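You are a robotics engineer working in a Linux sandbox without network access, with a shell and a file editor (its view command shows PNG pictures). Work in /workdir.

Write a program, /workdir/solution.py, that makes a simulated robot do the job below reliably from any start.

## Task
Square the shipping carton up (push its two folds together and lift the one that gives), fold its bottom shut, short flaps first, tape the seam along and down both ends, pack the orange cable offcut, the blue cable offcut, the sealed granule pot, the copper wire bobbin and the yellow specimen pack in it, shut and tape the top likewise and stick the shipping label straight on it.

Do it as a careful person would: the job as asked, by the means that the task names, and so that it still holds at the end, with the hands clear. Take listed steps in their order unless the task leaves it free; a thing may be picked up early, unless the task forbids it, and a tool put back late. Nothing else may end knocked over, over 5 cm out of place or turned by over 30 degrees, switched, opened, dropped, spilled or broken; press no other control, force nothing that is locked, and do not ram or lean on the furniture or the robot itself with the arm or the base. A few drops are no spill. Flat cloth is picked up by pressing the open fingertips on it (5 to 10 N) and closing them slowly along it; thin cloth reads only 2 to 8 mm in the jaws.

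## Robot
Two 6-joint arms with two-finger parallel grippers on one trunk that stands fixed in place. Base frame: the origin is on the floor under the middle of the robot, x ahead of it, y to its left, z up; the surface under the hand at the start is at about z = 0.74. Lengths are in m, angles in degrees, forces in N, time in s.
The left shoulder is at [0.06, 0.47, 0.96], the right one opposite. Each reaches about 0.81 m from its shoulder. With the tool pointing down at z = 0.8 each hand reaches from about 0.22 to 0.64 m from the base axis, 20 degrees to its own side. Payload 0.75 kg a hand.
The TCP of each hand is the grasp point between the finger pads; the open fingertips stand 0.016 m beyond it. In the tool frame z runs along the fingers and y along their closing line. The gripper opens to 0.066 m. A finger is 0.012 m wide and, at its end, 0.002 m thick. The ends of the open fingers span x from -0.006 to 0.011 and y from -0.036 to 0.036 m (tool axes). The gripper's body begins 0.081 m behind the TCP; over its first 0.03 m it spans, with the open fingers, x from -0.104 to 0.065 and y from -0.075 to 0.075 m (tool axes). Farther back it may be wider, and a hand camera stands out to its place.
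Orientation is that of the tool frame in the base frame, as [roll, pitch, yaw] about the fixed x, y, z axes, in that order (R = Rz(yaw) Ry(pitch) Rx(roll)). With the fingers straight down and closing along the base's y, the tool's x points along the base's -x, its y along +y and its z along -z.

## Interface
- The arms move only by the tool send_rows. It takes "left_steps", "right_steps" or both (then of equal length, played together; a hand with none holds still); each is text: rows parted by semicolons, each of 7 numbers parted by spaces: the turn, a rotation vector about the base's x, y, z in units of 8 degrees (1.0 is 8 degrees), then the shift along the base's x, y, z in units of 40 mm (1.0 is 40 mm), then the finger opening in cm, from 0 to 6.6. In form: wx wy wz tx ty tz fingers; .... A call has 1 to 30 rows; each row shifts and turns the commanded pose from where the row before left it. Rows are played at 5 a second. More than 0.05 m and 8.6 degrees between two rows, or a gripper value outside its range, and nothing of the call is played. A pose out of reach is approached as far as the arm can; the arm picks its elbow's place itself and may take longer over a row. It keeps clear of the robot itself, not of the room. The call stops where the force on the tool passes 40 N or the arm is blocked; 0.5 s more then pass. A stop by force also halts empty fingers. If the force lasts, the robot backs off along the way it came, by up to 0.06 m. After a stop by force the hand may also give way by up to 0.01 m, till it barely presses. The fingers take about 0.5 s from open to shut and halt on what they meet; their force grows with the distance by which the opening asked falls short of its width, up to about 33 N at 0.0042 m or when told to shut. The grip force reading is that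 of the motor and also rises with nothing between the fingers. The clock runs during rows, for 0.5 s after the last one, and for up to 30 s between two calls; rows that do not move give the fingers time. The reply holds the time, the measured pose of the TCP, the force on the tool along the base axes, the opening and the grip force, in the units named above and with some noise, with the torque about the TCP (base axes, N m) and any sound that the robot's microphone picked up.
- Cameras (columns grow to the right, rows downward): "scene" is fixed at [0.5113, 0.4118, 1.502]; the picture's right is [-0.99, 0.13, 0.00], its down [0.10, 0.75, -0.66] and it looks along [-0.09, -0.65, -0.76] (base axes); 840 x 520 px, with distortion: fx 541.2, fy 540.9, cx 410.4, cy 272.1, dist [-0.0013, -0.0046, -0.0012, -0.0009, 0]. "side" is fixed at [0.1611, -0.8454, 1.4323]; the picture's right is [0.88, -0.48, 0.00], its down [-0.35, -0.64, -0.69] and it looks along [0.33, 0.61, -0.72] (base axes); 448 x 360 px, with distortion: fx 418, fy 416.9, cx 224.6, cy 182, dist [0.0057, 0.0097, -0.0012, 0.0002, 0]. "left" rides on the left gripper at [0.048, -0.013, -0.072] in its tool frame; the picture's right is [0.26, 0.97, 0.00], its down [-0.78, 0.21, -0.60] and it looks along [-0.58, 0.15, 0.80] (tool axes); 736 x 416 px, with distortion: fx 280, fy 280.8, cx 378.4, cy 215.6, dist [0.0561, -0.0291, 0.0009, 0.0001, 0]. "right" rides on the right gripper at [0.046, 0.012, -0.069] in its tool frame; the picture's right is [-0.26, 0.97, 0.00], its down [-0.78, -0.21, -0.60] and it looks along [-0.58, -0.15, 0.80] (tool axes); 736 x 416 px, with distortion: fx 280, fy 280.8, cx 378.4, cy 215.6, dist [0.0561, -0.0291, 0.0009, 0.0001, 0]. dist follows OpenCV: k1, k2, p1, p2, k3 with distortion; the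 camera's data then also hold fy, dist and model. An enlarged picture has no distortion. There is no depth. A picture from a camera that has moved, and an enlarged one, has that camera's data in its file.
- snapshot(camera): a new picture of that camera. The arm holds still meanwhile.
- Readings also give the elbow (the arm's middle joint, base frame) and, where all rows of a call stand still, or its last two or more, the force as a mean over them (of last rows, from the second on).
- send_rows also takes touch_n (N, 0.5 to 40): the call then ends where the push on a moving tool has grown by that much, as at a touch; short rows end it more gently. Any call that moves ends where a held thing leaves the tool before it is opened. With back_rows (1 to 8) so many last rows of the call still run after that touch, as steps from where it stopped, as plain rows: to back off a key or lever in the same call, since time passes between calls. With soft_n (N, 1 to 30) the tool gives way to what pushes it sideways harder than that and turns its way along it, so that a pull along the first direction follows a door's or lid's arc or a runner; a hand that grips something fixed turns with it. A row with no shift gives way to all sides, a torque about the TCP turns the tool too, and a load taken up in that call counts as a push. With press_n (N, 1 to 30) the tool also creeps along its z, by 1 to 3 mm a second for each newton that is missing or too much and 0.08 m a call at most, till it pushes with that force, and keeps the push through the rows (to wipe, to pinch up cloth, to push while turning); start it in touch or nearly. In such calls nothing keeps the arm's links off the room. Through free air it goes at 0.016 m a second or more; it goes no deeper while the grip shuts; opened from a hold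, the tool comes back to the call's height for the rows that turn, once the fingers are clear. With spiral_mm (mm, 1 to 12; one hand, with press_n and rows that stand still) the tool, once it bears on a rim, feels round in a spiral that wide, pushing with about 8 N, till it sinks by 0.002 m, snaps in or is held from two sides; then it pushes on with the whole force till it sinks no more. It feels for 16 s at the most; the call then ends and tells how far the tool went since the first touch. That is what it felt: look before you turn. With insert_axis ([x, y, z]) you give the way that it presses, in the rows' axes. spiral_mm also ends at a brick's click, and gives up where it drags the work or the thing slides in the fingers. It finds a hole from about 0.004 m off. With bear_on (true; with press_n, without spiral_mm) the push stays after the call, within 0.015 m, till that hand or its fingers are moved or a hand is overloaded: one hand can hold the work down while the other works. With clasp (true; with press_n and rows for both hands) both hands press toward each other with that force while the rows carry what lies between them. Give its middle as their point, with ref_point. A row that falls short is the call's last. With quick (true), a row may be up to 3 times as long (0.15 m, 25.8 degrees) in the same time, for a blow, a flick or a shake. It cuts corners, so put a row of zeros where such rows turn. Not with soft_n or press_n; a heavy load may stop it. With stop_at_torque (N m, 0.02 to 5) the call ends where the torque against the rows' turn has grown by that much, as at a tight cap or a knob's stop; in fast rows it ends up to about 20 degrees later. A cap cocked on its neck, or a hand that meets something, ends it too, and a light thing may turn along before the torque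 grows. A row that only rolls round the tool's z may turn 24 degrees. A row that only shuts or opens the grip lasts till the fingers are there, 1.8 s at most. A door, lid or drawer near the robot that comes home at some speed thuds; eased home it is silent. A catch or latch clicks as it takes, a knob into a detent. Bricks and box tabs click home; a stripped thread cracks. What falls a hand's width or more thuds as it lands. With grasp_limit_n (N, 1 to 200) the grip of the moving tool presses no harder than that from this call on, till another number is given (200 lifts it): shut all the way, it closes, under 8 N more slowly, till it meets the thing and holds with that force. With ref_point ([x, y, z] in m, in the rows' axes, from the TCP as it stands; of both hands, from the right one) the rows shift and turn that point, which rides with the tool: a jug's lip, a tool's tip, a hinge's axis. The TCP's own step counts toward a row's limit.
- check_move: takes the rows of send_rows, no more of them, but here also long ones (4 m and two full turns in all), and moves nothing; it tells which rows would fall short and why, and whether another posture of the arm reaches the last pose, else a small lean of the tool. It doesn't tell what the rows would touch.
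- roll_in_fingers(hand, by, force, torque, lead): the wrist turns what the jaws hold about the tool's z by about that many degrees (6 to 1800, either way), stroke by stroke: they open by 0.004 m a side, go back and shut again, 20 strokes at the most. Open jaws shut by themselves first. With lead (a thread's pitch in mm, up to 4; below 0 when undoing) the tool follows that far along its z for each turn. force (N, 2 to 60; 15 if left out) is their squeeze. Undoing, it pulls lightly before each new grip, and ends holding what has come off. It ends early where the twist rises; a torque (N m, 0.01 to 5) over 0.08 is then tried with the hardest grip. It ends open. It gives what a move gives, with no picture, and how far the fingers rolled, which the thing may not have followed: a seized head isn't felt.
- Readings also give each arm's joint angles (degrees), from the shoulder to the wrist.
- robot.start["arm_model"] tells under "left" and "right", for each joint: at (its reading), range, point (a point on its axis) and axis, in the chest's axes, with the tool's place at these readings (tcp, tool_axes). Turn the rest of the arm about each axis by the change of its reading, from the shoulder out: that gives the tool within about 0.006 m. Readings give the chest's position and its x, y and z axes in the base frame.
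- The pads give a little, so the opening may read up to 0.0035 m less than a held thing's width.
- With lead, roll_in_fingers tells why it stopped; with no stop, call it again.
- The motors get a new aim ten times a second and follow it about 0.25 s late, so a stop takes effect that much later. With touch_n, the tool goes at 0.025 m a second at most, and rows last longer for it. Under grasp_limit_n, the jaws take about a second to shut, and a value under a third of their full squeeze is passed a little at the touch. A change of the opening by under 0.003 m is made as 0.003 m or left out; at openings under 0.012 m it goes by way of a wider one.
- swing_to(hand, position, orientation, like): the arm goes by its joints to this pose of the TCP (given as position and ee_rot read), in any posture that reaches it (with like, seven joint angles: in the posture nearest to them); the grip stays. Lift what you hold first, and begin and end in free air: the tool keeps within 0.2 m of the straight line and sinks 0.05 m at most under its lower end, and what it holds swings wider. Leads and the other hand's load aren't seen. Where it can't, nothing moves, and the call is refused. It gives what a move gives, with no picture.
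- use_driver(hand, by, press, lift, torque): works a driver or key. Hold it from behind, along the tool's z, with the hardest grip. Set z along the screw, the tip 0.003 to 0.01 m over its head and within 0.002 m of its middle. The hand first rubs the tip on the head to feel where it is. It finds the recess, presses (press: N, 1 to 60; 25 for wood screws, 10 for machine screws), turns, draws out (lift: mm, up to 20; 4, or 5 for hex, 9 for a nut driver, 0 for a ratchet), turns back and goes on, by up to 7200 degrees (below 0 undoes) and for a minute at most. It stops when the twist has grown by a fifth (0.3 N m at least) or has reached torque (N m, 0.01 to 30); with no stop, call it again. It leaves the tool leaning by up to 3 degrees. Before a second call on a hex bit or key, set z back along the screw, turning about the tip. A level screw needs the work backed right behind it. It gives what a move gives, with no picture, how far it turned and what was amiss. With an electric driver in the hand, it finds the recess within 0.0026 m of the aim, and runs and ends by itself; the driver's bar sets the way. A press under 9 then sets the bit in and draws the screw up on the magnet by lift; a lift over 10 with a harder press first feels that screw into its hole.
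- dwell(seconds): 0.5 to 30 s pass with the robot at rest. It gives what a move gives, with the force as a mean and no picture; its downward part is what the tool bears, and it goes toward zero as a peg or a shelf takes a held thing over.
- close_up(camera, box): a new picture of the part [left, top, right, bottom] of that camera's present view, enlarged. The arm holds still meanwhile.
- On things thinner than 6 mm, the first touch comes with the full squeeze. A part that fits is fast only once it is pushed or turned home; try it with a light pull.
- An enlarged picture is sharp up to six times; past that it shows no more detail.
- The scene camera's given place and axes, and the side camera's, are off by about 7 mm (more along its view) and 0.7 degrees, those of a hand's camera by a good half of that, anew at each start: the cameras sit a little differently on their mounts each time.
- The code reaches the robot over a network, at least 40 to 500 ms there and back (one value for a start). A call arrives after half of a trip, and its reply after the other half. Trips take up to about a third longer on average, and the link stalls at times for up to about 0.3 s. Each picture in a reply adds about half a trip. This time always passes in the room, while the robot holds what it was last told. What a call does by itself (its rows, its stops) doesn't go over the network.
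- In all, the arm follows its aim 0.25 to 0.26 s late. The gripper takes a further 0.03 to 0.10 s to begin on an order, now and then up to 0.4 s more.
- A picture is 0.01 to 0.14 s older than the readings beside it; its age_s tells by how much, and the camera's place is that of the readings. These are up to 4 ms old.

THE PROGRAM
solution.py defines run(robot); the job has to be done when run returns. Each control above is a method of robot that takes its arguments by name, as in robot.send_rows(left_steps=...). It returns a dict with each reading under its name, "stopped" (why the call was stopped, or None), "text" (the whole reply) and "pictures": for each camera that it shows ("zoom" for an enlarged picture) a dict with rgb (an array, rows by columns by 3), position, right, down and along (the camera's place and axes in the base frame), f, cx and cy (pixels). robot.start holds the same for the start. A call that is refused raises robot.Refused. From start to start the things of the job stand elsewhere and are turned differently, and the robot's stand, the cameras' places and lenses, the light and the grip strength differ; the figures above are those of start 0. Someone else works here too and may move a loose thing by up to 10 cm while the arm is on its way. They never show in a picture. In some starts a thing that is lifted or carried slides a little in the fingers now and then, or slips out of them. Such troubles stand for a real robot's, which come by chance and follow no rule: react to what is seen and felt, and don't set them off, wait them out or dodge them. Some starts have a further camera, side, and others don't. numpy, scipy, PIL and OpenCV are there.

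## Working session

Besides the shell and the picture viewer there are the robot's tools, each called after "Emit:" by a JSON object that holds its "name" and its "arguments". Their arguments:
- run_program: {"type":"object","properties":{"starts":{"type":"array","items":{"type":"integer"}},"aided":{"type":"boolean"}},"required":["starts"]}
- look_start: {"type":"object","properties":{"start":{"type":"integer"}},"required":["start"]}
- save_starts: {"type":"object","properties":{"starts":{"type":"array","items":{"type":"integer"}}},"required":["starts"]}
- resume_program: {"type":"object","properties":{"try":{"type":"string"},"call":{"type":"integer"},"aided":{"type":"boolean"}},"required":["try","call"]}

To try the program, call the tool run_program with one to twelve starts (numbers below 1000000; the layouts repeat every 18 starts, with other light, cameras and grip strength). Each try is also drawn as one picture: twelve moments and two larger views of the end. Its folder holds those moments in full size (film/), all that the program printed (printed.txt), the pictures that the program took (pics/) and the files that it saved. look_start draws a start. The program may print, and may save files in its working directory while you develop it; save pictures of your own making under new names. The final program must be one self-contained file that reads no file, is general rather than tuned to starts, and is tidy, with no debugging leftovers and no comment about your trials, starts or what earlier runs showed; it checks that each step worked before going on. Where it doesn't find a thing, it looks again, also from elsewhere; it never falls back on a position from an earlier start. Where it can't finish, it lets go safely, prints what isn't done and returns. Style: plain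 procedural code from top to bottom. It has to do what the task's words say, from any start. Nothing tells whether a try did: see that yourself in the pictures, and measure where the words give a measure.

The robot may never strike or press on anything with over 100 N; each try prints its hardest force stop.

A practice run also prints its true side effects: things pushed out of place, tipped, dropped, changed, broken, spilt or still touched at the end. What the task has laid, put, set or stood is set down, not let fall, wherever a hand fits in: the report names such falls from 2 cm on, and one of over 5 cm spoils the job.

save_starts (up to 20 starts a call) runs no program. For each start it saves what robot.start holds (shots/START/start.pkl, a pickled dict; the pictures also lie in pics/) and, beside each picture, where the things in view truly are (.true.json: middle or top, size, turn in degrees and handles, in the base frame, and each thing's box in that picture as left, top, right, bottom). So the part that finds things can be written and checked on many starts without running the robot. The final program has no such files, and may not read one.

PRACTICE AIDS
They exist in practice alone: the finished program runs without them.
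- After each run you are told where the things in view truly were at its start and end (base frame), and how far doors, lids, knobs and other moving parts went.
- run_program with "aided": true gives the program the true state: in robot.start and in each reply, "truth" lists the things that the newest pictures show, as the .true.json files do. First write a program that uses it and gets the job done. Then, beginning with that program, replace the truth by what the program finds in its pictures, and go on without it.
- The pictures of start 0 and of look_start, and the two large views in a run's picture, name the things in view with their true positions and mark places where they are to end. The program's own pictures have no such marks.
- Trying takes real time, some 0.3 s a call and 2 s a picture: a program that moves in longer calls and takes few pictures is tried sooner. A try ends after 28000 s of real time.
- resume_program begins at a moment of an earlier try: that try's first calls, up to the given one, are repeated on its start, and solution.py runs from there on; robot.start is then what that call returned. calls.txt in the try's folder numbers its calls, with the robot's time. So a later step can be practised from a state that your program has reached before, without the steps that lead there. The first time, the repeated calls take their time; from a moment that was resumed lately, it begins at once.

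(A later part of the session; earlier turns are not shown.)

Emit:
{"name": "run_program", "arguments": {"starts": [57,58,60,63,64,65,66,69,70,71,54,67], "aided": true}}

```text
start 57: the program ran to its end; ended at 1609 s after 609 calls; force stops 1, the hardest at 42 N; side effects: none; picture: runs/093_start57/film.png
truly, at the start (base frame, m): shipping carton middle [0.362, -0.08, 0.742], turned -89.0 degrees; orange cable offcut middle [0.452, 0.087, 0.754], turned 176.0 degrees; shipping carton inside top [0.317, -0.08, 0.828], turned -89.0 degrees; blue cable offcut middle [0.359, 0.176, 0.752], turned 23.0 degrees; sealed granule pot middle [0.311, 0.283, 0.76], turned 16.0 degrees; copper wire bobbin middle [0.636, 0.252, 0.758], turned 179.0 degrees; yellow specimen pack middle [0.434, 0.341, 0.754], turned 131.0 degrees; shipping label middle [0.594, 0.145, 0.815], turned -104.0 degrees; shipping carton left wall middle [0.362, -0.045, 0.749], turned to 2.0 degrees (shut 90.0, open 0.0); shipping carton left bottom flap middle [0.272, -0.046, 0.749], turned to 0.0 degrees (shut 90.0, open 0.0); shipping carton front bottom flap middle [0.268, -0.081, 0.742], turned to 0.0 degrees (shut 90.0, open 0.0); shipping carton left top flap middle [0.452, -0.044, 0.749], turned to 0.0 degrees (shut 90.0, open 0.0); shipping carton front top flap middle [0.456, -0.079, 0.742], turned to 0.0 degrees (shut 90.0, open 0.0); shipping carton back wall middle [0.364, -0.25, 0.752], turned to 178.0 degrees (shut 90.0, open 0.0); shipping carton back bottom flap middle [0.27, -0.251, 0.752], turned to 0.0 degrees (shut 90.0, open 0.0); shipping carton back top flap middle [0.457, -0.249, 0.752], turned to 0.0 degrees (shut 90.0, open 0.0)
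truly, at the end (base frame, m): shipping carton middle [0.435, -0.101, 0.792], turned -50.0 degrees; orange cable offcut middle [0.394, -0.104, 0.761], turned 130.0 degrees; shipping carton inside top [0.369, -0.157, 0.748], turned -50.0 degrees; blue cable offcut middle [0.314, -0.173, 0.759], turned -49.0 degrees; sealed granule pot middle [0.374, -0.161, 0.763], turned -97.0 degrees; copper wire bobbin middle [0.375, -0.159, 0.801], turned 66.0 degrees; yellow specimen pack middle [0.318, -0.103, 0.761], turned -140.0 degrees; shipping label middle [0.384, -0.112, 0.845], turned -141.0 degrees; shipping carton right top flap middle [0.42, -0.219, 0.838], turned to 91.4 degrees (shut 90.0, open 0.0); shipping carton back top flap middle [0.337, -0.187, 0.843], turned to 89.9 degrees (shut 90.0, open 0.0); shipping carton back wall middle [0.304, -0.215, 0.792], turned to 90.9 degrees (shut 90.0, open 0.0)
truly, parts that move: shipping carton left wall turns from 90 (shut) to 0 (open) degrees: 2 at the start, 2 to 135 on the way, 89.1 at the end; shipping carton left bottom flap turns from 90 (shut) to 0 (open) degrees: 0 at the start, -27.3 to 144.1 on the way, 89.7 at the end; shipping carton front bottom flap turns from 90 (shut) to 0 (open) degrees: 0 at the start, 0 to 90.3 on the way, 90 at the end; shipping carton left top flap turns from 90 (shut) to 0 (open) degrees: 0 at the start, -26.8 to 137.1 on the way, 90.5 at the end; shipping carton front top flap turns from 90 (shut) to 0 (open) degrees: 0 at the start, -5.9 to 90.4 on the way, 90.4 at the end; shipping carton back wall turns from 90 (shut) to 0 (open) degrees: 178 at the start, 45 to 178 on the way, 90.9 at the end; shipping carton back bottom flap turns from 90 (shut) to 0 (open) degrees: 0 at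 the start, 0 to 90.4 on the way, 90 at the end; shipping carton back top flap turns from 90 (shut) to 0 (open) degrees: 0 at the start, -10.1 to 90.4 on the way, 89.9 at the end

start 58: the program ran to its end; ended at 714 s after 275 calls; force stops 1, the hardest at 45 N; side effects: none; picture: runs/093_start58/film.png
truly, at the start (base frame, m): shipping carton middle [0.389, -0.189, 0.742], turned -69.0 degrees; orange cable offcut middle [0.416, 0.021, 0.754], turned 178.0 degrees; shipping carton inside top [0.347, -0.205, 0.828], turned -69.0 degrees; blue cable offcut middle [0.347, 0.099, 0.752], turned -3.0 degrees; sealed granule pot middle [0.447, 0.284, 0.76], turned -5.0 degrees; copper wire bobbin middle [0.384, 0.203, 0.758], turned -173.0 degrees; yellow specimen pack middle [0.263, 0.245, 0.754], turned 167.0 degrees; shipping label middle [0.552, 0.039, 0.815], turned -86.0 degrees; shipping carton left wall middle [0.376, -0.156, 0.749], turned to 2.0 degrees (shut 90.0, open 0.0); shipping carton left bottom flap middle [0.292, -0.188, 0.749], turned to 0.0 degrees (shut 90.0, open 0.0); shipping carton front bottom flap middle [0.301, -0.223, 0.742], turned to 0.0 degrees (shut 90.0, open 0.0); shipping carton left top flap middle [0.46, -0.124, 0.749], turned to 0.0 degrees (shut 90.0, open 0.0); shipping carton front top flap middle [0.477, -0.155, 0.742], turned to 0.0 degrees (shut 90.0, open 0.0); label feeder middle [0.578, 0.041, 0.777], turned -86.0 degrees; shipping carton back wall middle [0.45, -0.347, 0.752], turned to 178.0 degrees (shut 90.0, open 0.0); shipping carton back bottom flap middle [0.362, -0.381, 0.752], turned to 0.0 degrees (shut 90.0, open 0.0)
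truly, at the end (base frame, m): shipping carton middle [0.302, -0.22, 0.876], turned -89.0 degrees; orange cable offcut middle [0.513, 0.298, 0.754], turned 118.0 degrees; shipping carton inside top [0.388, -0.218, 0.921], turned -89.0 degrees; blue cable offcut middle [0.374, 0.318, 0.752], turned 57.0 degrees; sealed granule pot middle [0.447, 0.284, 0.76], turned -5.0 degrees; copper wire bobbin middle [0.384, 0.203, 0.758], turned -173.0 degrees; yellow specimen pack middle [0.263, 0.245, 0.754], turned 167.0 degrees; shipping label middle [0.552, 0.039, 0.815], turned -86.0 degrees; shipping carton right wall middle [0.391, -0.341, 0.876], turned to 89.0 degrees (shut 90.0, open 0.0); shipping carton right bottom flap middle [0.39, -0.298, 0.923], turned to 90.2 degrees (shut 90.0, open 0.0); shipping carton front bottom flap middle [0.345, -0.219, 0.927], turned to 90.2 degrees (shut 90.0, open 0.0); shipping carton right top flap middle [0.39, -0.341, 0.787], turned to 0.0 degrees (shut 90.0, open 0.0); red tape gun middle [0.469, -0.594, 0.769], turned -22.0 degrees; shipping carton back bottom flap middle [0.432, -0.22, 0.927], turned to 90.3 degrees (shut 90.0, open 0.0); shipping carton back wall middle [0.475, -0.219, 0.876], turned to 91.0 degrees (shut 90.0, open 0.0); shipping carton front top flap middle [0.302, -0.22, 0.783], turned to 0.6 degrees (shut 90.0, open 0.0)
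truly, parts that move: shipping carton left wall turns from 90 (shut) to 0 (open) degrees: 2 at the start, 2 to 135 on the way, 89 at the end; shipping carton left bottom flap turns from 90 (shut) to 0 (open) degrees: 0 at the start, -27.5 to 144.6 on the way, 90.1 at the end; shipping carton front bottom flap turns from 90 (shut) to 0 (open) degrees: 0 at the start, 0 to 90.3 on the way, 90.2 at the end; shipping carton left top flap turns from 90 (shut) to 0 (open) degrees: 0 at the start, 0 to 0 on the way, -0 at the end; shipping carton front top flap turns from 90 (shut) to 0 (open) degrees: 0 at the start, -1.9 to 1.3 on the way, 0.6 at the end; shipping carton back wall turns from 90 (shut) to 0 (open) degrees: 178 at the start, 45 to 178 on the way, 91 at the end; shipping carton back bottom flap turns from 90 (shut) to 0 (open) degrees: 0 at the start, 0 to 90.4 on the way, 90.3 at the end; shipping carton right bottom flap turns from 90 (shut) to 0 (open) degrees: -0 at the start, -34 to 147.2 on the way, 90.2 at the end

start 60: the program ran to its end; ended at 1514 s after 609 calls; force stops 0; side effects: none; picture: runs/093_start60/film.png
truly, at the start (base frame, m): shipping carton middle [0.44, -0.115, 0.742], turned -90.0 degrees; orange cable offcut middle [0.373, 0.044, 0.754], turned 6.0 degrees; shipping carton inside top [0.395, -0.115, 0.828], turned -90.0 degrees; blue cable offcut middle [0.484, 0.292, 0.752], turned 167.0 degrees; sealed granule pot middle [0.31, 0.147, 0.76], turned -115.0 degrees; copper wire bobbin middle [0.416, 0.216, 0.758], turned 125.0 degrees; yellow specimen pack middle [0.455, 0.121, 0.754], turned -104.0 degrees; shipping label middle [0.56, 0.1, 0.815], turned -90.0 degrees; shipping carton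 left bottom flap middle [0.35, -0.08, 0.749], turned to 0.0 degrees (shut 90.0, open 0.0); shipping carton front bottom flap middle [0.346, -0.115, 0.742], turned to 0.0 degrees (shut 90.0, open 0.0); shipping carton left wall middle [0.44, -0.08, 0.749], turned to 2.0 degrees (shut 90.0, open 0.0); shipping carton back bottom flap middle [0.346, -0.285, 0.752], turned to 0.0 degrees (shut 90.0, open 0.0); label feeder middle [0.586, 0.1, 0.777], turned -90.0 degrees; shipping carton back wall middle [0.44, -0.285, 0.752], turned to 178.0 degrees (shut 90.0, open 0.0); shipping carton right bottom flap middle [0.35, -0.32, 0.745], turned to -0.0 degrees (shut 90.0, open 0.0); shipping carton left top flap middle [0.53, -0.08, 0.749], turned to 0.0 degrees (shut 90.0, open 0.0)
truly, at the end (base frame, m): shipping carton middle [0.434, -0.098, 0.792], turned -48.0 degrees; orange cable offcut middle [0.385, -0.103, 0.761], turned 132.0 degrees; shipping carton inside top [0.369, -0.155, 0.748], turned -48.0 degrees; blue cable offcut middle [0.313, -0.167, 0.759], turned 131.0 degrees; sealed granule pot middle [0.367, -0.157, 0.763], turned 133.0 degrees; copper wire bobbin middle [0.366, -0.158, 0.801], turned 46.0 degrees; yellow specimen pack middle [0.318, -0.099, 0.761], turned -138.0 degrees; shipping label middle [0.384, -0.111, 0.845], turned -138.0 degrees; red tape gun middle [0.467, -0.534, 0.769], turned 11.0 degrees; shipping carton right top flap middle [0.421, -0.215, 0.839], turned to 90.3 degrees (shut 90.0, open 0.0); shipping carton back top flap middle [0.337, -0.186, 0.843], turned to 89.9 degrees (shut 90.0, open 0.0); shipping carton back wall middle [0.305, -0.215, 0.792], turned to 90.8 degrees (shut 90.0, open 0.0)
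truly, parts that move: shipping carton left bottom flap turns from 90 (shut) to 0 (open) degrees: 0 at the start, -26.7 to 143.8 on the way, 89.7 at the end; shipping carton front bottom flap turns from 90 (shut) to 0 (open) degrees: 0 at the start, -0.2 to 90.3 on the way, 90 at the end; shipping carton left wall turns from 90 (shut) to 0 (open) degrees: 2 at the start, 2 to 135 on the way, 89.2 at the end; shipping carton back bottom flap turns from 90 (shut) to 0 (open) degrees: 0 at the start, 0 to 90.3 on the way, 90 at the end; shipping carton back wall turns from 90 (shut) to 0 (open) degrees: 178 at the start, 45 to 178 on the way, 90.8 at the end; shipping carton right bottom flap turns from 90 (shut) to 0 (open) degrees: -0 at the start, -32.6 to 147.3 on the way, 89.7 at the end; shipping carton left top flap turns from 90 (shut) to 0 (open) degrees: 0 at the start, -26.6 to 137 on the way, 90.1 at the end; shipping carton right wall turns from 90 (shut) to 0 (open) degrees: 2 at the start, 2 to 135 on the way, 89.2 at the end

start 63: the program ran to its end; ended at 1523 s after 611 calls; force stops 0; side effects: none; picture: runs/093_start63/film.png
truly, at the start (base frame, m): shipping carton middle [0.42, -0.266, 0.742], turned -82.0 degrees; orange cable offcut middle [0.316, -0.094, 0.754], turned 11.0 degrees; shipping carton inside top [0.376, -0.272, 0.828], turned -82.0 degrees; blue cable offcut middle [0.381, 0.009, 0.752], turned -168.0 degrees; sealed granule pot middle [0.254, 0.07, 0.76], turned 144.0 degrees; copper wire bobbin middle [0.339, 0.16, 0.758], turned -112.0 degrees; yellow specimen pack middle [0.46, 0.145, 0.754], turned -30.0 degrees; shipping label middle [0.531, -0.001, 0.815], turned -116.0 degrees; shipping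 carton left wall middle [0.416, -0.231, 0.749], turned to 2.0 degrees (shut 90.0, open 0.0); shipping carton left bottom flap middle [0.326, -0.243, 0.749], turned to 0.0 degrees (shut 90.0, open 0.0); shipping carton front bottom flap middle [0.327, -0.279, 0.742], turned to 0.0 degrees (shut 90.0, open 0.0); shipping carton left top flap middle [0.505, -0.219, 0.749], turned to 0.0 degrees (shut 90.0, open 0.0); shipping carton front top flap middle [0.513, -0.254, 0.742], turned to 0.0 degrees (shut 90.0, open 0.0); label feeder middle [0.555, -0.012, 0.777], turned -116.0 degrees; shipping carton back wall middle [0.443, -0.435, 0.752], turned to 178.0 degrees (shut 90.0, open 0.0); shipping carton back bottom flap middle [0.35, -0.447, 0.752], turned to 0.0 degrees (shut 90.0, open 0.0)
truly, at the end (base frame, m): shipping carton middle [0.411, -0.099, 0.792], turned -48.0 degrees; orange cable offcut middle [0.363, -0.111, 0.761], turned -47.0 degrees; shipping carton inside top [0.346, -0.158, 0.748], turned -48.0 degrees; blue cable offcut middle [0.291, -0.179, 0.759], turned 135.0 degrees; sealed granule pot middle [0.346, -0.163, 0.763], turned 144.0 degrees; copper wire bobbin middle [0.342, -0.165, 0.801], turned 164.0 degrees; yellow specimen pack middle [0.294, -0.113, 0.761], turned -137.0 degrees; shipping label middle [0.359, -0.11, 0.845], turned -140.0 degrees; red tape gun middle [0.431, -0.663, 0.769], turned -11.0 degrees; shipping carton right top flap middle [0.4, -0.217, 0.839], turned to 90.7 degrees (shut 90.0, open 0.0); shipping carton back top flap middle [0.316, -0.189, 0.843], turned to 89.9 degrees (shut 90.0, open 0.0); shipping carton back wall middle [0.284, -0.218, 0.792], turned to 90.9 degrees (shut 90.0, open 0.0); shipping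 carton right wall middle [0.429, -0.249, 0.792], turned to 89.1 degrees (shut 90.0, open 0.0)
truly, parts that move: shipping carton left wall turns from 90 (shut) to 0 (open) degrees: 2 at the start, 2 to 135 on the way, 89.1 at the end; shipping carton left bottom flap turns from 90 (shut) to 0 (open) degrees: 0 at the start, -29 to 144.3 on the way, 89.7 at the end; shipping carton front bottom flap turns from 90 (shut) to 0 (open) degrees: 0 at the start, -0.3 to 90.3 on the way, 90 at the end; shipping carton left top flap turns from 90 (shut) to 0 (open) degrees: 0 at the start, -28.9 to 137.1 on the way, 90.2 at the end; shipping carton front top flap turns from 90 (shut) to 0 (open) degrees: 0 at the start, -0.9 to 90.4 on the way, 90.3 at the end; shipping carton back wall turns from 90 (shut) to 0 (open) degrees: 178 at the start, 45 to 178 on the way, 90.9 at the end; shipping carton back bottom flap turns from 90 (shut) to 0 (open) degrees: 0 at the start, 0 to 90.4 on the way, 90 at the end; shipping carton right bottom flap turns from 90 (shut) to 0 (open) degrees: -0 at the start, -32.2 to 148 on the way, 89.7 at the end

start 64: the program ran to its end; ended at 422 s after 168 calls; force stops 4, the hardest at 47 N; side effects: none; picture: runs/093_start64/film.png
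truly, at the start (base frame, m): orange cable offcut middle [0.301, 0.115, 0.754], turned -6.0 degrees; shipping carton inside top [0.237, -0.125, 0.828], turned -70.0 degrees; blue cable offcut middle [0.282, 0.196, 0.752], turned -2.0 degrees; sealed granule pot middle [0.409, 0.287, 0.76], turned -14.0 degrees; copper wire bobbin middle [0.368, 0.366, 0.758], turned 136.0 degrees; yellow specimen pack middle [0.59, 0.231, 0.754], turned 167.0 degrees; shipping label middle [0.436, 0.139, 0.815], turned -85.0 degrees; label feeder middle [0.462, 0.142, 0.777], turned -85.0 degrees; shipping carton left wall middle [0.267, -0.077, 0.749], turned to 2.0 degrees (shut 90.0, open 0.0); shipping carton left top flap middle [0.351, -0.046, 0.749], turned to 0.0 degrees (shut 90.0, open 0.0); shipping carton front top flap middle [0.367, -0.078, 0.742], turned to 0.0 degrees (shut 90.0, open 0.0); shipping carton left bottom flap middle [0.183, -0.108, 0.749], turned to 0.0 degrees (shut 90.0, open 0.0); shipping carton front bottom flap middle [0.191, -0.142, 0.742], turned to 0.0 degrees (shut 90.0, open 0.0); shipping carton back wall middle [0.337, -0.269, 0.752], turned to 178.0 degrees (shut 90.0, open 0.0); shipping carton back top flap middle [0.426, -0.237, 0.752], turned to 0.0 degrees (shut 90.0, open 0.0); shipping carton back bottom flap middle [0.249, -0.302, 0.752], turned to 0.0 degrees (shut 90.0, open 0.0)
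truly, at the end (base frame, m): orange cable offcut middle [0.311, 0.317, 0.754], turned -67.0 degrees; shipping carton inside top [0.31, -0.063, 0.828], turned -89.0 degrees; blue cable offcut middle [0.282, 0.196, 0.752], turned -2.0 degrees; sealed granule pot middle [0.409, 0.287, 0.76], turned -14.0 degrees; copper wire bobbin middle [0.368, 0.366, 0.758], turned 136.0 degrees; yellow specimen pack middle [0.59, 0.231, 0.754], turned 167.0 degrees; shipping label middle [0.436, 0.139, 0.815], turned -85.0 degrees; red tape gun middle [0.43, -0.509, 0.769], turned -5.0 degrees; label feeder middle [0.462, 0.142, 0.777], turned -85.0 degrees; shipping carton right bottom flap middle [0.269, -0.263, 0.774], turned to -0.0 degrees (shut 90.0, open 0.0); shipping carton back bottom flap middle [0.264, -0.221, 0.809], turned to 0.3 degrees (shut 90.0, open 0.0); shipping carton right wall middle [0.359, -0.262, 0.774], turned to 22.1 degrees (shut 90.0, open 0.0); shipping carton back wall middle [0.358, -0.219, 0.81], turned to 157.9 degrees (shut 90.0, open 0.0); shipping carton left bottom flap middle [0.263, -0.022, 0.777], turned to 0.1 degrees (shut 90.0, open 0.0)
truly, parts that move: shipping carton left wall turns from 90 (shut) to 0 (open) degrees: 2 at the start, 2 to 83 on the way, 22.1 at the end; shipping carton left top flap turns from 90 (shut) to 0 (open) degrees: 0 at the start, 0 to 0.4 on the way, 0.1 at the end; shipping carton front top flap turns from 90 (shut) to 0 (open) degrees: 0 at the start, -0.1 to 1.3 on the way, 1.1 at the end; shipping carton left bottom flap turns from 90 (shut) to 0 (open) degrees: 0 at the start, 0 to 0.4 on the way, 0.1 at the end; shipping carton front bottom flap turns from 90 (shut) to 0 (open) degrees: 0 at the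 start, -0.1 to 1 on the way, 0.4 at the end; shipping carton back wall turns from 90 (shut) to 0 (open) degrees: 178 at the start, 97 to 178 on the way, 157.9 at the end; shipping carton back top flap turns from 90 (shut) to 0 (open) degrees: 0 at the start, 0 to 0.5 on the way, 0.4 at the end; shipping carton back bottom flap turns from 90 (shut) to 0 (open) degrees: 0 at the start, 0 to 0.5 on the way, 0.3 at the end

start 65: the program ran to its end; ended at 663 s after 242 calls; force stops 0; side effects: none; picture: runs/093_start65/film.png
truly, at the start (base frame, m): shipping carton middle [0.416, -0.225, 0.742], turned -86.0 degrees; orange cable offcut middle [0.327, -0.038, 0.754], turned 175.0 degrees; shipping carton inside top [0.372, -0.228, 0.828], turned -86.0 degrees; blue cable offcut middle [0.324, 0.02, 0.752], turned -4.0 degrees; sealed granule pot middle [0.553, 0.209, 0.76], turned 15.0 degrees; copper wire bobbin middle [0.291, 0.143, 0.758], turned -104.0 degrees; yellow specimen pack middle [0.388, 0.102, 0.754], turned 77.0 degrees; shipping label middle [0.502, 0.06, 0.815], turned -113.0 degrees; shipping carton left wall middle [0.414, -0.19, 0.749], turned to 2.0 degrees (shut 90.0, open 0.0); shipping carton back wall middle [0.429, -0.394, 0.752], turned to 178.0 degrees (shut 90.0, open 0.0); shipping carton front bottom flap middle [0.323, -0.232, 0.742], turned to 0.0 degrees (shut 90.0, open 0.0); shipping carton left bottom flap middle [0.324, -0.197, 0.749], turned to 0.0 degrees (shut 90.0, open 0.0); shipping carton front top flap middle [0.51, -0.218, 0.742], turned to 0.0 degrees (shut 90.0, open 0.0); shipping carton left top flap middle [0.503, -0.183, 0.749], turned to 0.0 degrees (shut 90.0, open 0.0);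 shipping carton back bottom flap middle [0.335, -0.402, 0.752], turned to 0.0 degrees (shut 90.0, open 0.0); shipping carton back top flap middle [0.523, -0.387, 0.752], turned to 0.0 degrees (shut 90.0, open 0.0)
truly, at the end (base frame, m): shipping carton middle [0.259, -0.281, 0.876], turned -88.0 degrees; orange cable offcut middle [0.375, 0.255, 0.754], turned 175.0 degrees; shipping carton inside top [0.346, -0.279, 0.921], turned -88.0 degrees; blue cable offcut middle [0.375, 0.31, 0.752], turned -4.0 degrees; sealed granule pot middle [0.553, 0.209, 0.76], turned 15.0 degrees; copper wire bobbin middle [0.291, 0.143, 0.758], turned -104.0 degrees; yellow specimen pack middle [0.388, 0.102, 0.754], turned 77.0 degrees; shipping label middle [0.502, 0.06, 0.815], turned -113.0 degrees; shipping carton right bottom flap middle [0.35, -0.36, 0.923], turned to 90.0 degrees (shut 90.0, open 0.0); shipping carton right wall middle [0.349, -0.404, 0.876], turned to 87.7 degrees (shut 90.0, open 0.0); shipping carton front bottom flap middle [0.302, -0.28, 0.927], turned to 90.2 degrees (shut 90.0, open 0.0); shipping carton back bottom flap middle [0.39, -0.284, 0.927], turned to 90.2 degrees (shut 90.0, open 0.0); shipping carton right top flap middle [0.349, -0.404, 0.787], turned to 0.0 degrees (shut 90.0, open 0.0); red tape gun middle [0.43, -0.656, 0.769], turned 29.0 degrees; shipping carton back wall middle [0.433, -0.282, 0.876], turned to 92.3 degrees (shut 90.0, open 0.0); shipping carton left bottom flap middle [0.342, -0.203, 0.923], turned to 90.0 degrees (shut 90.0, open 0.0)
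truly, parts that move: shipping carton left wall turns from 90 (shut) to 0 (open) degrees: 2 at the start, 2 to 135 on the way, 87.7 at the end; shipping carton back wall turns from 90 (shut) to 0 (open) degrees: 178 at the start, 45 to 178 on the way, 92.3 at the end; shipping carton front bottom flap turns from 90 (shut) to 0 (open) degrees: 0 at the start, 0 to 90.3 on the way, 90.2 at the end; shipping carton left bottom flap turns from 90 (shut) to 0 (open) degrees: 0 at the start, -28 to 144.1 on the way, 90 at the end; shipping carton front top flap turns from 90 (shut) to 0 (open) degrees: 0 at the start, -2.5 to 0.9 on the way, 0.6 at the end; shipping carton left top flap turns from 90 (shut) to 0 (open) degrees: 0 at the start, 0 to 0 on the way, -0 at the end; shipping carton back bottom flap turns from 90 (shut) to 0 (open) degrees: 0 at the start, 0 to 90.3 on the way, 90.2 at the end; shipping carton back top flap turns from 90 (shut) to 0 (open) degrees: 0 at the start, 0 to 1.5 on the way, 0 at the end

start 66: the program ran to its end; ended at 160 s after 82 calls; force stops 0; side effects: none; picture: runs/093_start66/film.png
truly, at the start (base frame, m): shipping carton middle [0.41, -0.072, 0.742], turned -80.0 degrees; orange cable offcut middle [0.327, 0.117, 0.754], turned 1.0 degrees; shipping carton inside top [0.366, -0.079, 0.828], turned -80.0 degrees; blue cable offcut middle [0.312, 0.172, 0.752], turned -3.0 degrees; sealed granule pot middle [0.27, 0.345, 0.76], turned 177.0 degrees; copper wire bobbin middle [0.368, 0.313, 0.758], turned 9.0 degrees; yellow specimen pack middle [0.452, 0.335, 0.754], turned 7.0 degrees; shipping label middle [0.462, 0.169, 0.815], turned -96.0 degrees; label feeder middle [0.488, 0.167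, 0.777], turned -96.0 degrees; shipping carton left bottom flap middle [0.316, -0.052, 0.749], turned to 0.0 degrees (shut 90.0, open 0.0); shipping carton front bottom flap middle [0.318, -0.088, 0.742], turned to 0.0 degrees (shut 90.0, open 0.0); shipping carton left wall middle [0.404, -0.037, 0.749], turned to 2.0 degrees (shut 90.0, open 0.0); shipping carton back bottom flap middle [0.346, -0.255, 0.752], turned to 0.0 degrees (shut 90.0, open 0.0); shipping carton back wall middle [0.438, -0.239, 0.752], turned to 178.0 degrees (shut 90.0, open 0.0); shipping carton left top flap middle [0.493, -0.022, 0.749], turned to 0.0 degrees (shut 90.0, open 0.0); shipping carton front top flap middle [0.503, -0.056, 0.742], turned to 0.0 degrees (shut 90.0, open 0.0)
truly, at the end (base frame, m): shipping carton middle [0.41, -0.072, 0.742], turned -80.0 degrees; orange cable offcut middle [0.369, 0.43, 0.754], turned 1.0 degrees; shipping carton inside top [0.366, -0.079, 0.828], turned -80.0 degrees; blue cable offcut middle [0.312, 0.172, 0.752], turned -3.0 degrees; sealed granule pot middle [0.27, 0.345, 0.76], turned 177.0 degrees; copper wire bobbin middle [0.368, 0.313, 0.758], turned 9.0 degrees; yellow specimen pack middle [0.452, 0.335, 0.754], turned 7.0 degrees; shipping label middle [0.462, 0.169, 0.815], turned -96.0 degrees; label feeder middle [0.488, 0.167, 0.777], turned -96.0 degrees; red tape gun middle [0.5, -0.496, 0.769], turned 0.0 degrees; shipping carton right bottom flap middle [0.356, -0.289, 0.745], turned to -0.0 degrees (shut 90.0, open 0.0); shipping carton back bottom flap middle [0.346, -0.255, 0.752], turned to 0.0 degrees (shut 90.0, open 0.0)
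truly, parts that move: shipping carton left bottom flap turns from 90 (shut) to 0 (open) degrees: 0 at the start, 0 to 0 on the way, 0 at the end; shipping carton front bottom flap turns from 90 (shut) to 0 (open) degrees: 0 at the start, 0 to 0 on the way, 0 at the end; shipping carton left wall turns from 90 (shut) to 0 (open) degrees: 2 at the start, 2 to 2 on the way, 2 at the end; shipping carton back bottom flap turns from 90 (shut) to 0 (open) degrees: 0 at the start, 0 to 0 on the way, 0 at the end; shipping carton back wall turns from 90 (shut) to 0 (open) degrees: 178 at the start, 178 to 178 on the way, 178 at the end; shipping carton left top flap turns from 90 (shut) to 0 (open) degrees: 0 at the start, 0 to 0 on the way, 0 at the end; shipping carton front top flap turns from 90 (shut) to 0 (open) degrees: 0 at the start, 0 to 0 on the way, 0 at the end; shipping carton back top flap turns from 90 (shut) to 0 (open) degrees: 0 at the start, 0 to 0 on the way, 0 at the end

start 69: the program ran to its end; ended at 1484 s after 622 calls; force stops 1, the hardest at 42 N; side effects: none; picture: runs/093_start69/film.png
truly, at the start (base frame, m): shipping carton middle [0.36, -0.29, 0.742], turned -74.0 degrees; orange cable offcut middle [0.427, -0.047, 0.754], turned 128.0 degrees; shipping carton inside top [0.317, -0.302, 0.828], turned -74.0 degrees; blue cable offcut middle [0.447, 0.18, 0.752], turned 139.0 degrees; sealed granule pot middle [0.41, 0.07, 0.76], turned -81.0 degrees; copper wire bobbin middle [0.314, 0.13, 0.758], turned 86.0 degrees; yellow specimen pack middle [0.528, 0.076, 0.754], turned -81.0 degrees; shipping label middle [0.604, -0.094, 0.815], turned -70.0 degrees; shipping carton left wall middle [0.35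, -0.256, 0.749], turned to 2.0 degrees (shut 90.0, open 0.0); shipping carton left top flap middle [0.436, -0.231, 0.749], turned to 0.0 degrees (shut 90.0, open 0.0); shipping carton front top flap middle [0.45, -0.263, 0.742], turned to 0.0 degrees (shut 90.0, open 0.0); shipping carton left bottom flap middle [0.263, -0.281, 0.749], turned to 0.0 degrees (shut 90.0, open 0.0); shipping carton front bottom flap middle [0.27, -0.316, 0.742], turned to 0.0 degrees (shut 90.0, open 0.0); shipping carton back wall middle [0.408, -0.453, 0.752], turned to 178.0 degrees (shut 90.0, open 0.0); shipping carton back top flap middle [0.498, -0.426, 0.752], turned to 0.0 degrees (shut 90.0, open 0.0); shipping carton back bottom flap middle [0.318, -0.479, 0.752], turned to 0.0 degrees (shut 90.0, open 0.0)
truly, at the end (base frame, m): shipping carton middle [0.433, -0.103, 0.792], turned -48.0 degrees; orange cable offcut middle [0.39, -0.107, 0.761], turned -47.0 degrees; shipping carton inside top [0.369, -0.161, 0.748], turned -48.0 degrees; blue cable offcut middle [0.313, -0.179, 0.759], turned -49.0 degrees; sealed granule pot middle [0.366, -0.17, 0.763], turned 169.0 degrees; copper wire bobbin middle [0.37, -0.166, 0.801], turned -28.0 degrees; yellow specimen pack middle [0.319, -0.113, 0.761], turned 42.0 degrees; shipping label middle [0.378, -0.113, 0.845], turned -139.0 degrees; shipping carton back top flap middle [0.338, -0.192, 0.843], turned to 89.9 degrees (shut 90.0, open 0.0); shipping carton right top flap middle [0.422, -0.22, 0.839], turned to 90.3 degrees (shut 90.0, open 0.0); shipping carton back wall middle [0.306, -0.221, 0.792], turned to 90.5 degrees (shut 90.0, open 0.0)
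truly, parts that move: shipping carton left wall turns from 90 (shut) to 0 (open) degrees: 2 at the start, 2 to 135 on the way, 89.5 at the end; shipping carton left top flap turns from 90 (shut) to 0 (open) degrees: 0 at the start, -24.1 to 137 on the way, 90.1 at the end; shipping carton front top flap turns from 90 (shut) to 0 (open) degrees: 0 at the start, -3.2 to 90.3 on the way, 90.3 at the end; shipping carton left bottom flap turns from 90 (shut) to 0 (open) degrees: 0 at the start, -28 to 143.5 on the way, 89.7 at the end; shipping carton front bottom flap turns from 90 (shut) to 0 (open) degrees: 0 at the start, 0 to 90.4 on the way, 90 at the end; shipping carton back wall turns from 90 (shut) to 0 (open) degrees: 178 at the start, 45 to 178 on the way, 90.5 at the end; shipping carton back top flap turns from 90 (shut) to 0 (open) degrees: 0 at the start, -1.3 to 90.3 on the way, 89.9 at the end; shipping carton back bottom flap turns from 90 (shut) to 0 (open) degrees: 0 at the start, 0 to 90.3 on the way, 90 at the end

start 70: the program ran to its end; ended at 847 s after 331 calls; force stops 0; side effects: none; picture: runs/093_start70/film.png
truly, at the start (base frame, m): shipping carton middle [0.44, -0.218, 0.742], turned -87.0 degrees; orange cable offcut middle [0.407, -0.047, 0.754], turned -12.0 degrees; shipping carton inside top [0.395, -0.22, 0.828], turned -87.0 degrees; blue cable offcut middle [0.409, 0.024, 0.752], turned 2.0 degrees; sealed granule pot middle [0.503, 0.194, 0.76], turned 69.0 degrees; copper wire bobbin middle [0.434, 0.096, 0.758], turned -79.0 degrees; yellow specimen pack middle [0.318, 0.114, 0.754], turned -62.0 degrees; shipping label middle [0.571, 0.021, 0.815], turned -56.0 degrees; shipping carton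 left bottom flap middle [0.348, -0.187, 0.749], turned to 0.0 degrees (shut 90.0, open 0.0); shipping carton front bottom flap middle [0.346, -0.223, 0.742], turned to 0.0 degrees (shut 90.0, open 0.0); shipping carton left wall middle [0.438, -0.183, 0.749], turned to 2.0 degrees (shut 90.0, open 0.0); label feeder middle [0.592, 0.035, 0.777], turned -56.0 degrees; shipping carton back bottom flap middle [0.353, -0.392, 0.752], turned to 0.0 degrees (shut 90.0, open 0.0); shipping carton left top flap middle [0.528, -0.179, 0.749], turned to 0.0 degrees (shut 90.0, open 0.0); shipping carton back wall middle [0.447, -0.388, 0.752], turned to 178.0 degrees (shut 90.0, open 0.0); shipping carton front top flap middle [0.533, -0.214, 0.742], turned to 0.0 degrees (shut 90.0, open 0.0)
truly, at the end (base frame, m): shipping carton middle [0.309, -0.232, 0.876], turned -49.0 degrees; orange cable offcut middle [0.362, 0.226, 0.754], turned -7.0 degrees; shipping carton inside top [0.374, -0.174, 0.921], turned -49.0 degrees; blue cable offcut middle [0.385, 0.304, 0.752], turned 1.0 degrees; sealed granule pot middle [0.503, 0.194, 0.76], turned 69.0 degrees; copper wire bobbin middle [0.434, 0.096, 0.758], turned -79.0 degrees; yellow specimen pack middle [0.318, 0.114, 0.754], turned -62.0 degrees; shipping label middle [0.571, 0.021, 0.815], turned -56.0 degrees; shipping carton front bottom flap middle [0.341, -0.203, 0.927], turned to 90.3 degrees (shut 90.0, open 0.0); shipping carton right bottom flap middle [0.426, -0.233, 0.92], turned to 94.8 degrees (shut 90.0, open 0.0); shipping carton right wall middle [0.455, -0.266, 0.876], turned to 89.8 degrees (shut 90.0, open 0.0); shipping carton left wall middle [0.294, -0.083, 0.876], turned to 89.8 degrees (shut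 90.0, open 0.0); shipping carton front top flap middle [0.309, -0.231, 0.783], turned to 0.7 degrees (shut 90.0, open 0.0)
truly, parts that move: shipping carton left bottom flap turns from 90 (shut) to 0 (open) degrees: 0 at the start, -28.2 to 144.6 on the way, 94.3 at the end; shipping carton front bottom flap turns from 90 (shut) to 0 (open) degrees: 0 at the start, 0 to 90.4 on the way, 90.3 at the end; shipping carton left wall turns from 90 (shut) to 0 (open) degrees: 2 at the start, 2 to 135 on the way, 89.8 at the end; shipping carton back bottom flap turns from 90 (shut) to 0 (open) degrees: 0 at the start, 0 to 90.6 on the way, 90.5 at the end; shipping carton left top flap turns from 90 (shut) to 0 (open) degrees: 0 at the start, 0 to 0 on the way, 0 at the end; shipping carton back wall turns from 90 (shut) to 0 (open) degrees: 178 at the start, 45 to 178 on the way, 90.2 at the end; shipping carton front top flap turns from 90 (shut) to 0 (open) degrees: 0 at the start, 0 to 1.9 on the way, 0.7 at the end; shipping carton right bottom flap turns from 90 (shut) to 0 (open) degrees: -0 at the start, -33.5 to 148.8 on the way, 94.8 at the end

start 71: the program ran to its end; ended at 1429 s after 580 calls; force stops 0; side effects: none; picture: runs/093_start71/film.png
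truly, at the start (base frame, m): shipping carton middle [0.369, -0.126, 0.742], turned -79.0 degrees; orange cable offcut middle [0.389, 0.077, 0.754], turned -3.0 degrees; shipping carton inside top [0.325, -0.135, 0.828], turned -79.0 degrees; blue cable offcut middle [0.464, 0.33, 0.752], turned 93.0 degrees; sealed granule pot middle [0.389, 0.289, 0.76], turned -93.0 degrees; copper wire bobbin middle [0.39, 0.17, 0.758], turned -122.0 degrees; yellow specimen pack middle [0.638, 0.244, 0.754], turned -143.0 degrees; shipping label middle [0.56, 0.08, 0.815], turned -98.0 degrees; shipping carton left wall middle [0.362, -0.092, 0.749], turned to 2.0 degrees (shut 90.0, open 0.0); shipping carton left bottom flap middle [0.274, -0.109, 0.749], turned to 0.0 degrees (shut 90.0, open 0.0); shipping carton left top flap middle [0.45, -0.074, 0.749], turned to 0.0 degrees (shut 90.0, open 0.0); shipping carton front bottom flap middle [0.277, -0.145, 0.742], turned to 0.0 degrees (shut 90.0, open 0.0); shipping carton front top flap middle [0.461, -0.107, 0.742], turned to 0.0 degrees (shut 90.0, open 0.0); shipping carton back wall middle [0.402, -0.292, 0.752], turned to 178.0 degrees (shut 90.0, open 0.0); shipping carton back bottom flap middle [0.311, -0.311, 0.752], turned to 0.0 degrees (shut 90.0, open 0.0); shipping carton back top flap middle [0.494, -0.274, 0.752], turned to 0.0 degrees (shut 90.0, open 0.0)
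truly, at the end (base frame, m): shipping carton middle [0.435, -0.107, 0.792], turned -48.0 degrees; orange cable offcut middle [0.392, -0.111, 0.761], turned -48.0 degrees; shipping carton inside top [0.37, -0.165, 0.748], turned -48.0 degrees; blue cable offcut middle [0.316, -0.183, 0.759], turned -48.0 degrees; sealed granule pot middle [0.372, -0.175, 0.763], turned 153.0 degrees; copper wire bobbin middle [0.372, -0.174, 0.801], turned 157.0 degrees; yellow specimen pack middle [0.321, -0.115, 0.761], turned 42.0 degrees; shipping label middle [0.386, -0.118, 0.845], turned -139.0 degrees; shipping carton right top flap middle [0.423, -0.225, 0.839], turned to 90.3 degrees (shut 90.0, open 0.0); shipping carton back top flap middle [0.34, -0.197, 0.843], turned to 90.0 degrees (shut 90.0, open 0.0); red tape gun middle [0.553, -0.517, 0.769], turned 17.0 degrees; shipping carton back wall middle [0.308, -0.226, 0.792], turned to 91.4 degrees (shut 90.0, open 0.0); shipping carton right wall middle [0.452, -0.257, 0.792], turned to 88.6 degrees (shut 90.0, open 0.0)
truly, parts that move: shipping carton left wall turns from 90 (shut) to 0 (open) degrees: 2 at the start, 2 to 135 on the way, 88.6 at the end; shipping carton left bottom flap turns from 90 (shut) to 0 (open) degrees: 0 at the start, -26.7 to 144.8 on the way, 89.7 at the end; shipping carton left top flap turns from 90 (shut) to 0 (open) degrees: 0 at the start, -31.1 to 137 on the way, 90 at the end; shipping carton front bottom flap turns from 90 (shut) to 0 (open) degrees: 0 at the start, 0 to 90.3 on the way, 90 at the end; shipping carton front top flap turns from 90 (shut) to 0 (open) degrees: 0 at the start, -3.2 to 90.3 on the way, 90.3 at the end; shipping carton back wall turns from 90 (shut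) to 0 (open) degrees: 178 at the start, 45 to 178 on the way, 91.4 at the end; shipping carton back bottom flap turns from 90 (shut) to 0 (open) degrees: 0 at the start, 0 to 90.4 on the way, 90 at the end; shipping carton back top flap turns from 90 (shut) to 0 (open) degrees: 0 at the start, -1 to 90.3 on the way, 90 at the end

start 54: the program ran to its end; ended at 1440 s after 632 calls; force stops 1, the hardest at 42 N; side effects: none; picture: runs/093_start54/film.png
truly, at the start (base frame, m): shipping carton middle [0.481, -0.288, 0.742], turned -113.0 degrees; orange cable offcut middle [0.377, -0.091, 0.754], turned 2.0 degrees; shipping carton inside top [0.44, -0.271, 0.828], turned -113.0 degrees; blue cable offcut middle [0.392, -0.041, 0.752], turned 3.0 degrees; sealed granule pot middle [0.384, 0.129, 0.76], turned 117.0 degrees; copper wire bobbin middle [0.349, 0.033, 0.758], turned -153.0 degrees; yellow specimen pack middle [0.56, 0.094, 0.754], turned -129.0 degrees; shipping label middle [0.56, -0.05, 0.815], turned -90.0 degrees; spindle tube middle [0.5, 0.7, 0.788], turned -90.0 degrees; drum stave middle [0.461, 0.783, 0.792], turned 180.0 degrees; drum stave middle [0.503, 0.783, 0.792], turned 180.0 degrees; drum stave middle [0.545, 0.783, 0.792], turned 180.0 degrees; shipping carton left wall middle [0.495, -0.256, 0.749], turned to 2.0 degrees (shut 90.0, open 0.0); shipping carton left bottom flap middle [0.412, -0.221, 0.749], turned to 0.0 degrees (shut 90.0, open 0.0); drum stave middle [0.461, 0.845, 0.792], turned 180.0 degrees; shipping carton front bottom flap middle [0.395, -0.252, 0.742], turned to 0.0 degrees (shut 90.0, open 0.0)
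truly, at the end (base frame, m): shipping carton middle [0.437, -0.096, 0.792], turned -49.0 degrees; orange cable offcut middle [0.391, -0.101, 0.761], turned 129.0 degrees; shipping carton inside top [0.371, -0.153, 0.748], turned -49.0 degrees; blue cable offcut middle [0.312, -0.17, 0.759], turned -51.0 degrees; sealed granule pot middle [0.371, -0.163, 0.763], turned 5.0 degrees; copper wire bobbin middle [0.365, -0.16, 0.801], turned 97.0 degrees; yellow specimen pack middle [0.321, -0.104, 0.761], turned -140.0 degrees; shipping label middle [0.384, -0.106, 0.845], turned -143.0 degrees; red tape gun middle [0.459, -0.733, 0.769], turned 15.0 degrees; shipping carton right top flap middle [0.422, -0.213, 0.839], turned to 90.2 degrees (shut 90.0, open 0.0)
truly, parts that move: shipping carton left wall turns from 90 (shut) to 0 (open) degrees: 2 at the start, 2 to 135 on the way, 89.8 at the end; shipping carton left bottom flap turns from 90 (shut) to 0 (open) degrees: 0 at the start, -28.5 to 144.3 on the way, 89.7 at the end; shipping carton front bottom flap turns from 90 (shut) to 0 (open) degrees: 0 at the start, 0 to 90.3 on the way, 90 at the end; shipping carton back bottom flap turns from 90 (shut) to 0 (open) degrees: 0 at the start, 0 to 90.4 on the way, 90 at the end; shipping carton back wall turns from 90 (shut) to 0 (open) degrees: 178 at the start, 45 to 178 on the way, 90.2 at the end; shipping carton back top flap turns from 90 (shut) to 0 (open) degrees: 0 at the start, -1.6 to 90.3 on the way, 90 at the end; shipping carton left top flap turns from 90 (shut) to 0 (open) degrees: 0 at the start, -30.6 to 137 on the way, 90 at the end; shipping carton front top flap turns from 90 (shut) to 0 (open) degrees: 0 at the start, -0.8 to 90.3 on the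 way, 90.3 at the end

start 67: the program ran to its end; ended at 1471 s after 633 calls; force stops 0; side effects: none; picture: runs/093_start67/film.png
truly, at the start (base frame, m): shipping carton middle [0.252, -0.233, 0.742], turned -84.0 degrees; orange cable offcut middle [0.283, -0.049, 0.754], turned 163.0 degrees; shipping carton inside top [0.208, -0.237, 0.828], turned -84.0 degrees; blue cable offcut middle [0.274, 0.023, 0.752], turned -3.0 degrees; sealed granule pot middle [0.345, 0.084, 0.76], turned -93.0 degrees; copper wire bobbin middle [0.372, 0.156, 0.758], turned 124.0 degrees; yellow specimen pack middle [0.521, 0.168, 0.754], turned 126.0 degrees; shipping label middle [0.481, 0.005, 0.815], turned -105.0 degrees; leaflet middle [0.601, -0.331, 0.873], turned -88.0 degrees; shipping carton back top flap middle [0.362, -0.393, 0.752], turned to 0.0 degrees (shut 90.0, open 0.0); shipping carton front top flap middle [0.346, -0.224, 0.742], turned to 0.0 degrees (shut 90.0, open 0.0); shipping carton left top flap middle [0.338, -0.189, 0.749], turned to 0.0 degrees (shut 90.0, open 0.0); shipping carton back wall middle [0.269, -0.402, 0.752], turned to 178.0 degrees (shut 90.0, open 0.0); label feeder middle [0.506, -0.001, 0.777], turned -105.0 degrees; shipping carton left wall middle [0.249, -0.198, 0.749], turned to 2.0 degrees (shut 90.0, open 0.0); shipping carton back bottom flap middle [0.175, -0.411, 0.752], turned to 0.0 degrees (shut 90.0, open 0.0)
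truly, at the end (base frame, m): shipping carton middle [0.411, -0.101, 0.792], turned -50.0 degrees; orange cable offcut middle [0.365, -0.109, 0.761], turned 131.0 degrees; shipping carton inside top [0.344, -0.156, 0.748], turned -50.0 degrees; blue cable offcut middle [0.292, -0.17, 0.759], turned -50.0 degrees; sealed granule pot middle [0.346, -0.159, 0.763], turned 165.0 degrees; copper wire bobbin middle [0.343, -0.163, 0.801], turned 41.0 degrees; yellow specimen pack middle [0.298, -0.105, 0.761], turned 42.0 degrees; shipping label middle [0.359, -0.108, 0.845], turned -142.0 degrees; red tape gun middle [0.402, -0.665, 0.769], turned -12.0 degrees; shipping carton right top flap middle [0.395, -0.218, 0.838], turned to 91.1 degrees (shut 90.0, open 0.0); shipping carton back top flap middle [0.312, -0.185, 0.843], turned to 89.9 degrees (shut 90.0, open 0.0); shipping carton back wall middle [0.278, -0.213, 0.792], turned to 90.5 degrees (shut 90.0, open 0.0); shipping carton right wall middle [0.423, -0.251, 0.792], turned to 89.5 degrees (shut 90.0, open 0.0)
truly, parts that move: shipping carton back top flap turns from 90 (shut) to 0 (open) degrees: 0 at the start, -2.8 to 90.4 on the way, 89.9 at the end; shipping carton front top flap turns from 90 (shut) to 0 (open) degrees: 0 at the start, -0.7 to 90.4 on the way, 90.3 at the end; shipping carton left top flap turns from 90 (shut) to 0 (open) degrees: 0 at the start, -28.6 to 137 on the way, 90.7 at the end; shipping carton back wall turns from 90 (shut) to 0 (open) degrees: 178 at the start, 45 to 178 on the way, 90.5 at the end; shipping carton left wall turns from 90 (shut) to 0 (open) degrees: 2 at the start, 2 to 135 on the way, 89.5 at the end; shipping carton back bottom flap turns from 90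 (shut) to 0 (open) degrees: 0 at the start, 0 to 90.5 on the way, 90 at the end; shipping carton front bottom flap turns from 90 (shut) to 0 (open) degrees: 0 at the start, 0 to 90.3 on the way, 90 at the end; shipping carton left bottom flap turns from 90 (shut) to 0 (open) degrees: 0 at the start, -28.6 to 143.9 on the way, 89.7 at the end
```

```bash
cd /workdir; for s in 57 58 60 63 64 65 66 69 70 71 54 67; do echo "== $s"; grep "STOP\|FAILED\|NO TAPE\|NOT SEEN\|JAM\|NOT IN\|GUN\|HELD\|  L \|CRASH\|searched\|drew\|~" runs/093_start$s/log.txt | cut -c1-150; done
```

```text
== 57
  STOP 68 open_flat ['square_up:1793'] stopped in row 8 (right hand): F passed its limit at 42 N (the readings are from after the
  NOT SEEN 82 lying
  GUN 198 46 0 -3 0 0 34/58 grip 31.3
    ~ 221 snap
  GUN 534 47 0 -1 0 0 48/78 grip 32.0
    ~ 556 rip, snap, rip
    ~ 557 snap
  HELD 585 (-63, 90) 1 -1 0 34 18 49/64
   L [0.384, -0.112, 0.845] off -1.0 tilt 0 [0.844, 0.845]
== 58
  STOP 83 open_flat ['square_up:1793'] stopped in row 7 (right hand): F passed its limit at 45 N (the readings are from after the
  NOT SEEN 97 lying
  STOP 208 travel ['see_gun:1519'] right: row 1 (row 1: joint 6 at its end; short by 0.04 m and 1.0 degrees)
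  STOP 209 travel ['see_gun:1519'] right: row 4 (row 4: joint 6 at its end; short by 0.011 m and 1.0 degrees)
  GUN 211 43 0 0 0 1 22/29 grip 32.2
    ~ 236 snap
  STOP 239 travel ['put_gun_back:1510'] right: row 8 (row 8: joint 6 at its end; short by 0.012 m and 5.0 degrees)
  STOP 241 put_gun_back ['tape_up:1615'] right: row 6 (row 6: the arm can't take that pose from this posture; short by 0.003 m and 
  STOP 271 travel ['carry:1158'] left: row 9 (row 9: joint 5 at its end; short by 0.004 m and 0.0 degrees)
  STOP 272 travel ['carry:1158'] right: row 5 (row 5: joint 5 at its end; short by 0.009 m and 0.0 degrees)
FAILED upright 272 the hands could not get to the carton's ends
== 60
  searched label
  GUN 196 47 0 0 0 -7 26/57 grip 32.9
    ~ 221 snap
  GUN 535 56 0 -8 1 6 52/86 grip 32.3
    ~ 557 rip, rip, snap, rip
    ~ 558 snap
  HELD 585 (-63, 90) -1 3 0 34 17 55/76
   L [0.384, -0.111, 0.845] off 0.0 tilt 0 [0.844, 0.845]
== 63
  GUN 169 49 0 -8 1 -6 34/69 grip 28.7
    ~ 193 snap
  GUN 536 47 0 -7 1 -4 40/83 grip 28.9
    ~ 558 rip, snap, rip
    ~ 559 snap
  HELD 587 (-63, 90) 1 0 2 20 8 66/70
   L [0.359, -0.11, 0.845] off -2.0 tilt 0 [0.844, 0.845]
== 64
  STOP 65 open_flat ['square_up:1793'] stopped in row 5 (left hand): F passed its limit at 40 N (the readings are from after the 
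  STOP 66 open_flat ['square_up:1793'] stopped in row 30 (right hand): F passed its limit at 40 N (the readings are from after th
  NOT SEEN 83 lying
  STOP 107 open_flat ['square_up:1793'] stopped in row 8 (right hand): F passed its limit at 46 N (the readings are from after the
  NOT SEEN 121 lying
  STOP 150 open_flat ['square_up:1793'] stopped in row 10 (right hand): F passed its limit at 47 N (the readings are from after th
  NOT SEEN 165 lying
FAILED opened 165 the carton would not open
== 65
  searched copper wire bobbin
  GUN 178 47 0 -3 0 -2 31/53 grip 32.3
    ~ 203 snap
  STOP 238 travel ['carry:1158'] left: row 12 (row 12: the arm is stretched; short by 0.009 m and 0.0 degrees)
  STOP 239 travel ['carry:1158'] left: row 8 (row 8: joint 5 at its end; short by 0.019 m and 0.0 degrees)
FAILED upright 239 the hands could not get to the carton's ends
== 66
  searched label
FAILED opened 79 the flat carton was not found
== 69
  searched copper wire bobbin
  STOP 117 open_flat ['square_up:1793'] stopped in row 8 (right hand): F passed its limit at 42 N (the readings are from after the
  GUN 204 50 0 -1 0 -1 33/61 grip 22.2
    ~ 228 snap
  GUN 544 48 0 -2 0 -4 46/75 grip 22.9
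    ~ 568 rip, snap, rip
    ~ 569 snap
  HELD 598 (-63, -90) -1 2 4 23 10 62/67
   L [0.378, -0.113, 0.845] off -1.0 tilt 0 [0.844, 0.845]
== 70
  GUN 180 47 0 -2 0 -3 32/64 grip 32.8
    ~ 206 snap
  NO TAPE 219 left
  GUN 234 46 0 2 0 -3 29/61 grip 32.8
    ~ 262 snap
  NO TAPE 274 left
  GUN 289 48 0 2 0 -5 29/62 grip 32.9
    ~ 315 snap
  NO TAPE 328 left
FAILED pics 328 the tape does not lie all along the seam and down both ends
== 71
  GUN 155 47 0 1 0 -5 34/59 grip 26.7
    ~ 179 snap
  GUN 505 63 0 -2 0 8 35/77 grip 26.2
    ~ 527 rip, snap, rip
    ~ 528 snap
  STOP 533 grip ['let_go:912'] right: row 1 (row 1: the arm can't take that pose from this posture; short by 0.0 m and 3.
  HELD 555 (-63, 90) -1 0 0 34 17 53/77
   L [0.386, -0.118, 0.845] off -1.0 tilt 0 [0.844, 0.845]
== 54
  STOP 110 open_flat ['square_up:1793'] stopped in row 8 (right hand): F passed its limit at 42 N (the readings are from after the
  GUN 197 48 0 -1 0 -4 36/57 grip 32.9
    ~ 220 snap
  STOP 292 travel ['sees_carton:1112'] left: row 24 (row 24: the arm is stretched; short by 0.02 m and 6.0 degrees)
  STOP 497 settle ['carry_to:1344'] left: row 1 (row 1: the arm is stretched; short by 0.006 m and 1.0 degrees)
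  GUN 556 50 0 0 0 -2 43/73 grip 32.4
    ~ 580 rip, snap, rip
    ~ 581 rip, snap
  HELD 608 (-63, 90) 1 4 5 21 9 63/71
   L [0.384, -0.106, 0.845] off -4.0 tilt 0 [0.844, 0.845]
== 67
  GUN 172 47 0 0 0 -4 31/61 grip 31.0
    ~ 200 snap
  NO TAPE 212 left
  GUN 227 47 0 -1 0 -5 29/63 grip 31.3
    ~ 250 snap
  GUN 559 47 0 -2 0 -5 42/82 grip 30.7
    ~ 581 rip, snap, rip
    ~ 582 snap
  HELD 609 (-63, 90) 4 3 1 33 17 48/64
   L [0.359, -0.108, 0.845] off -2.0 tilt 0 [0.844, 0.845]
```

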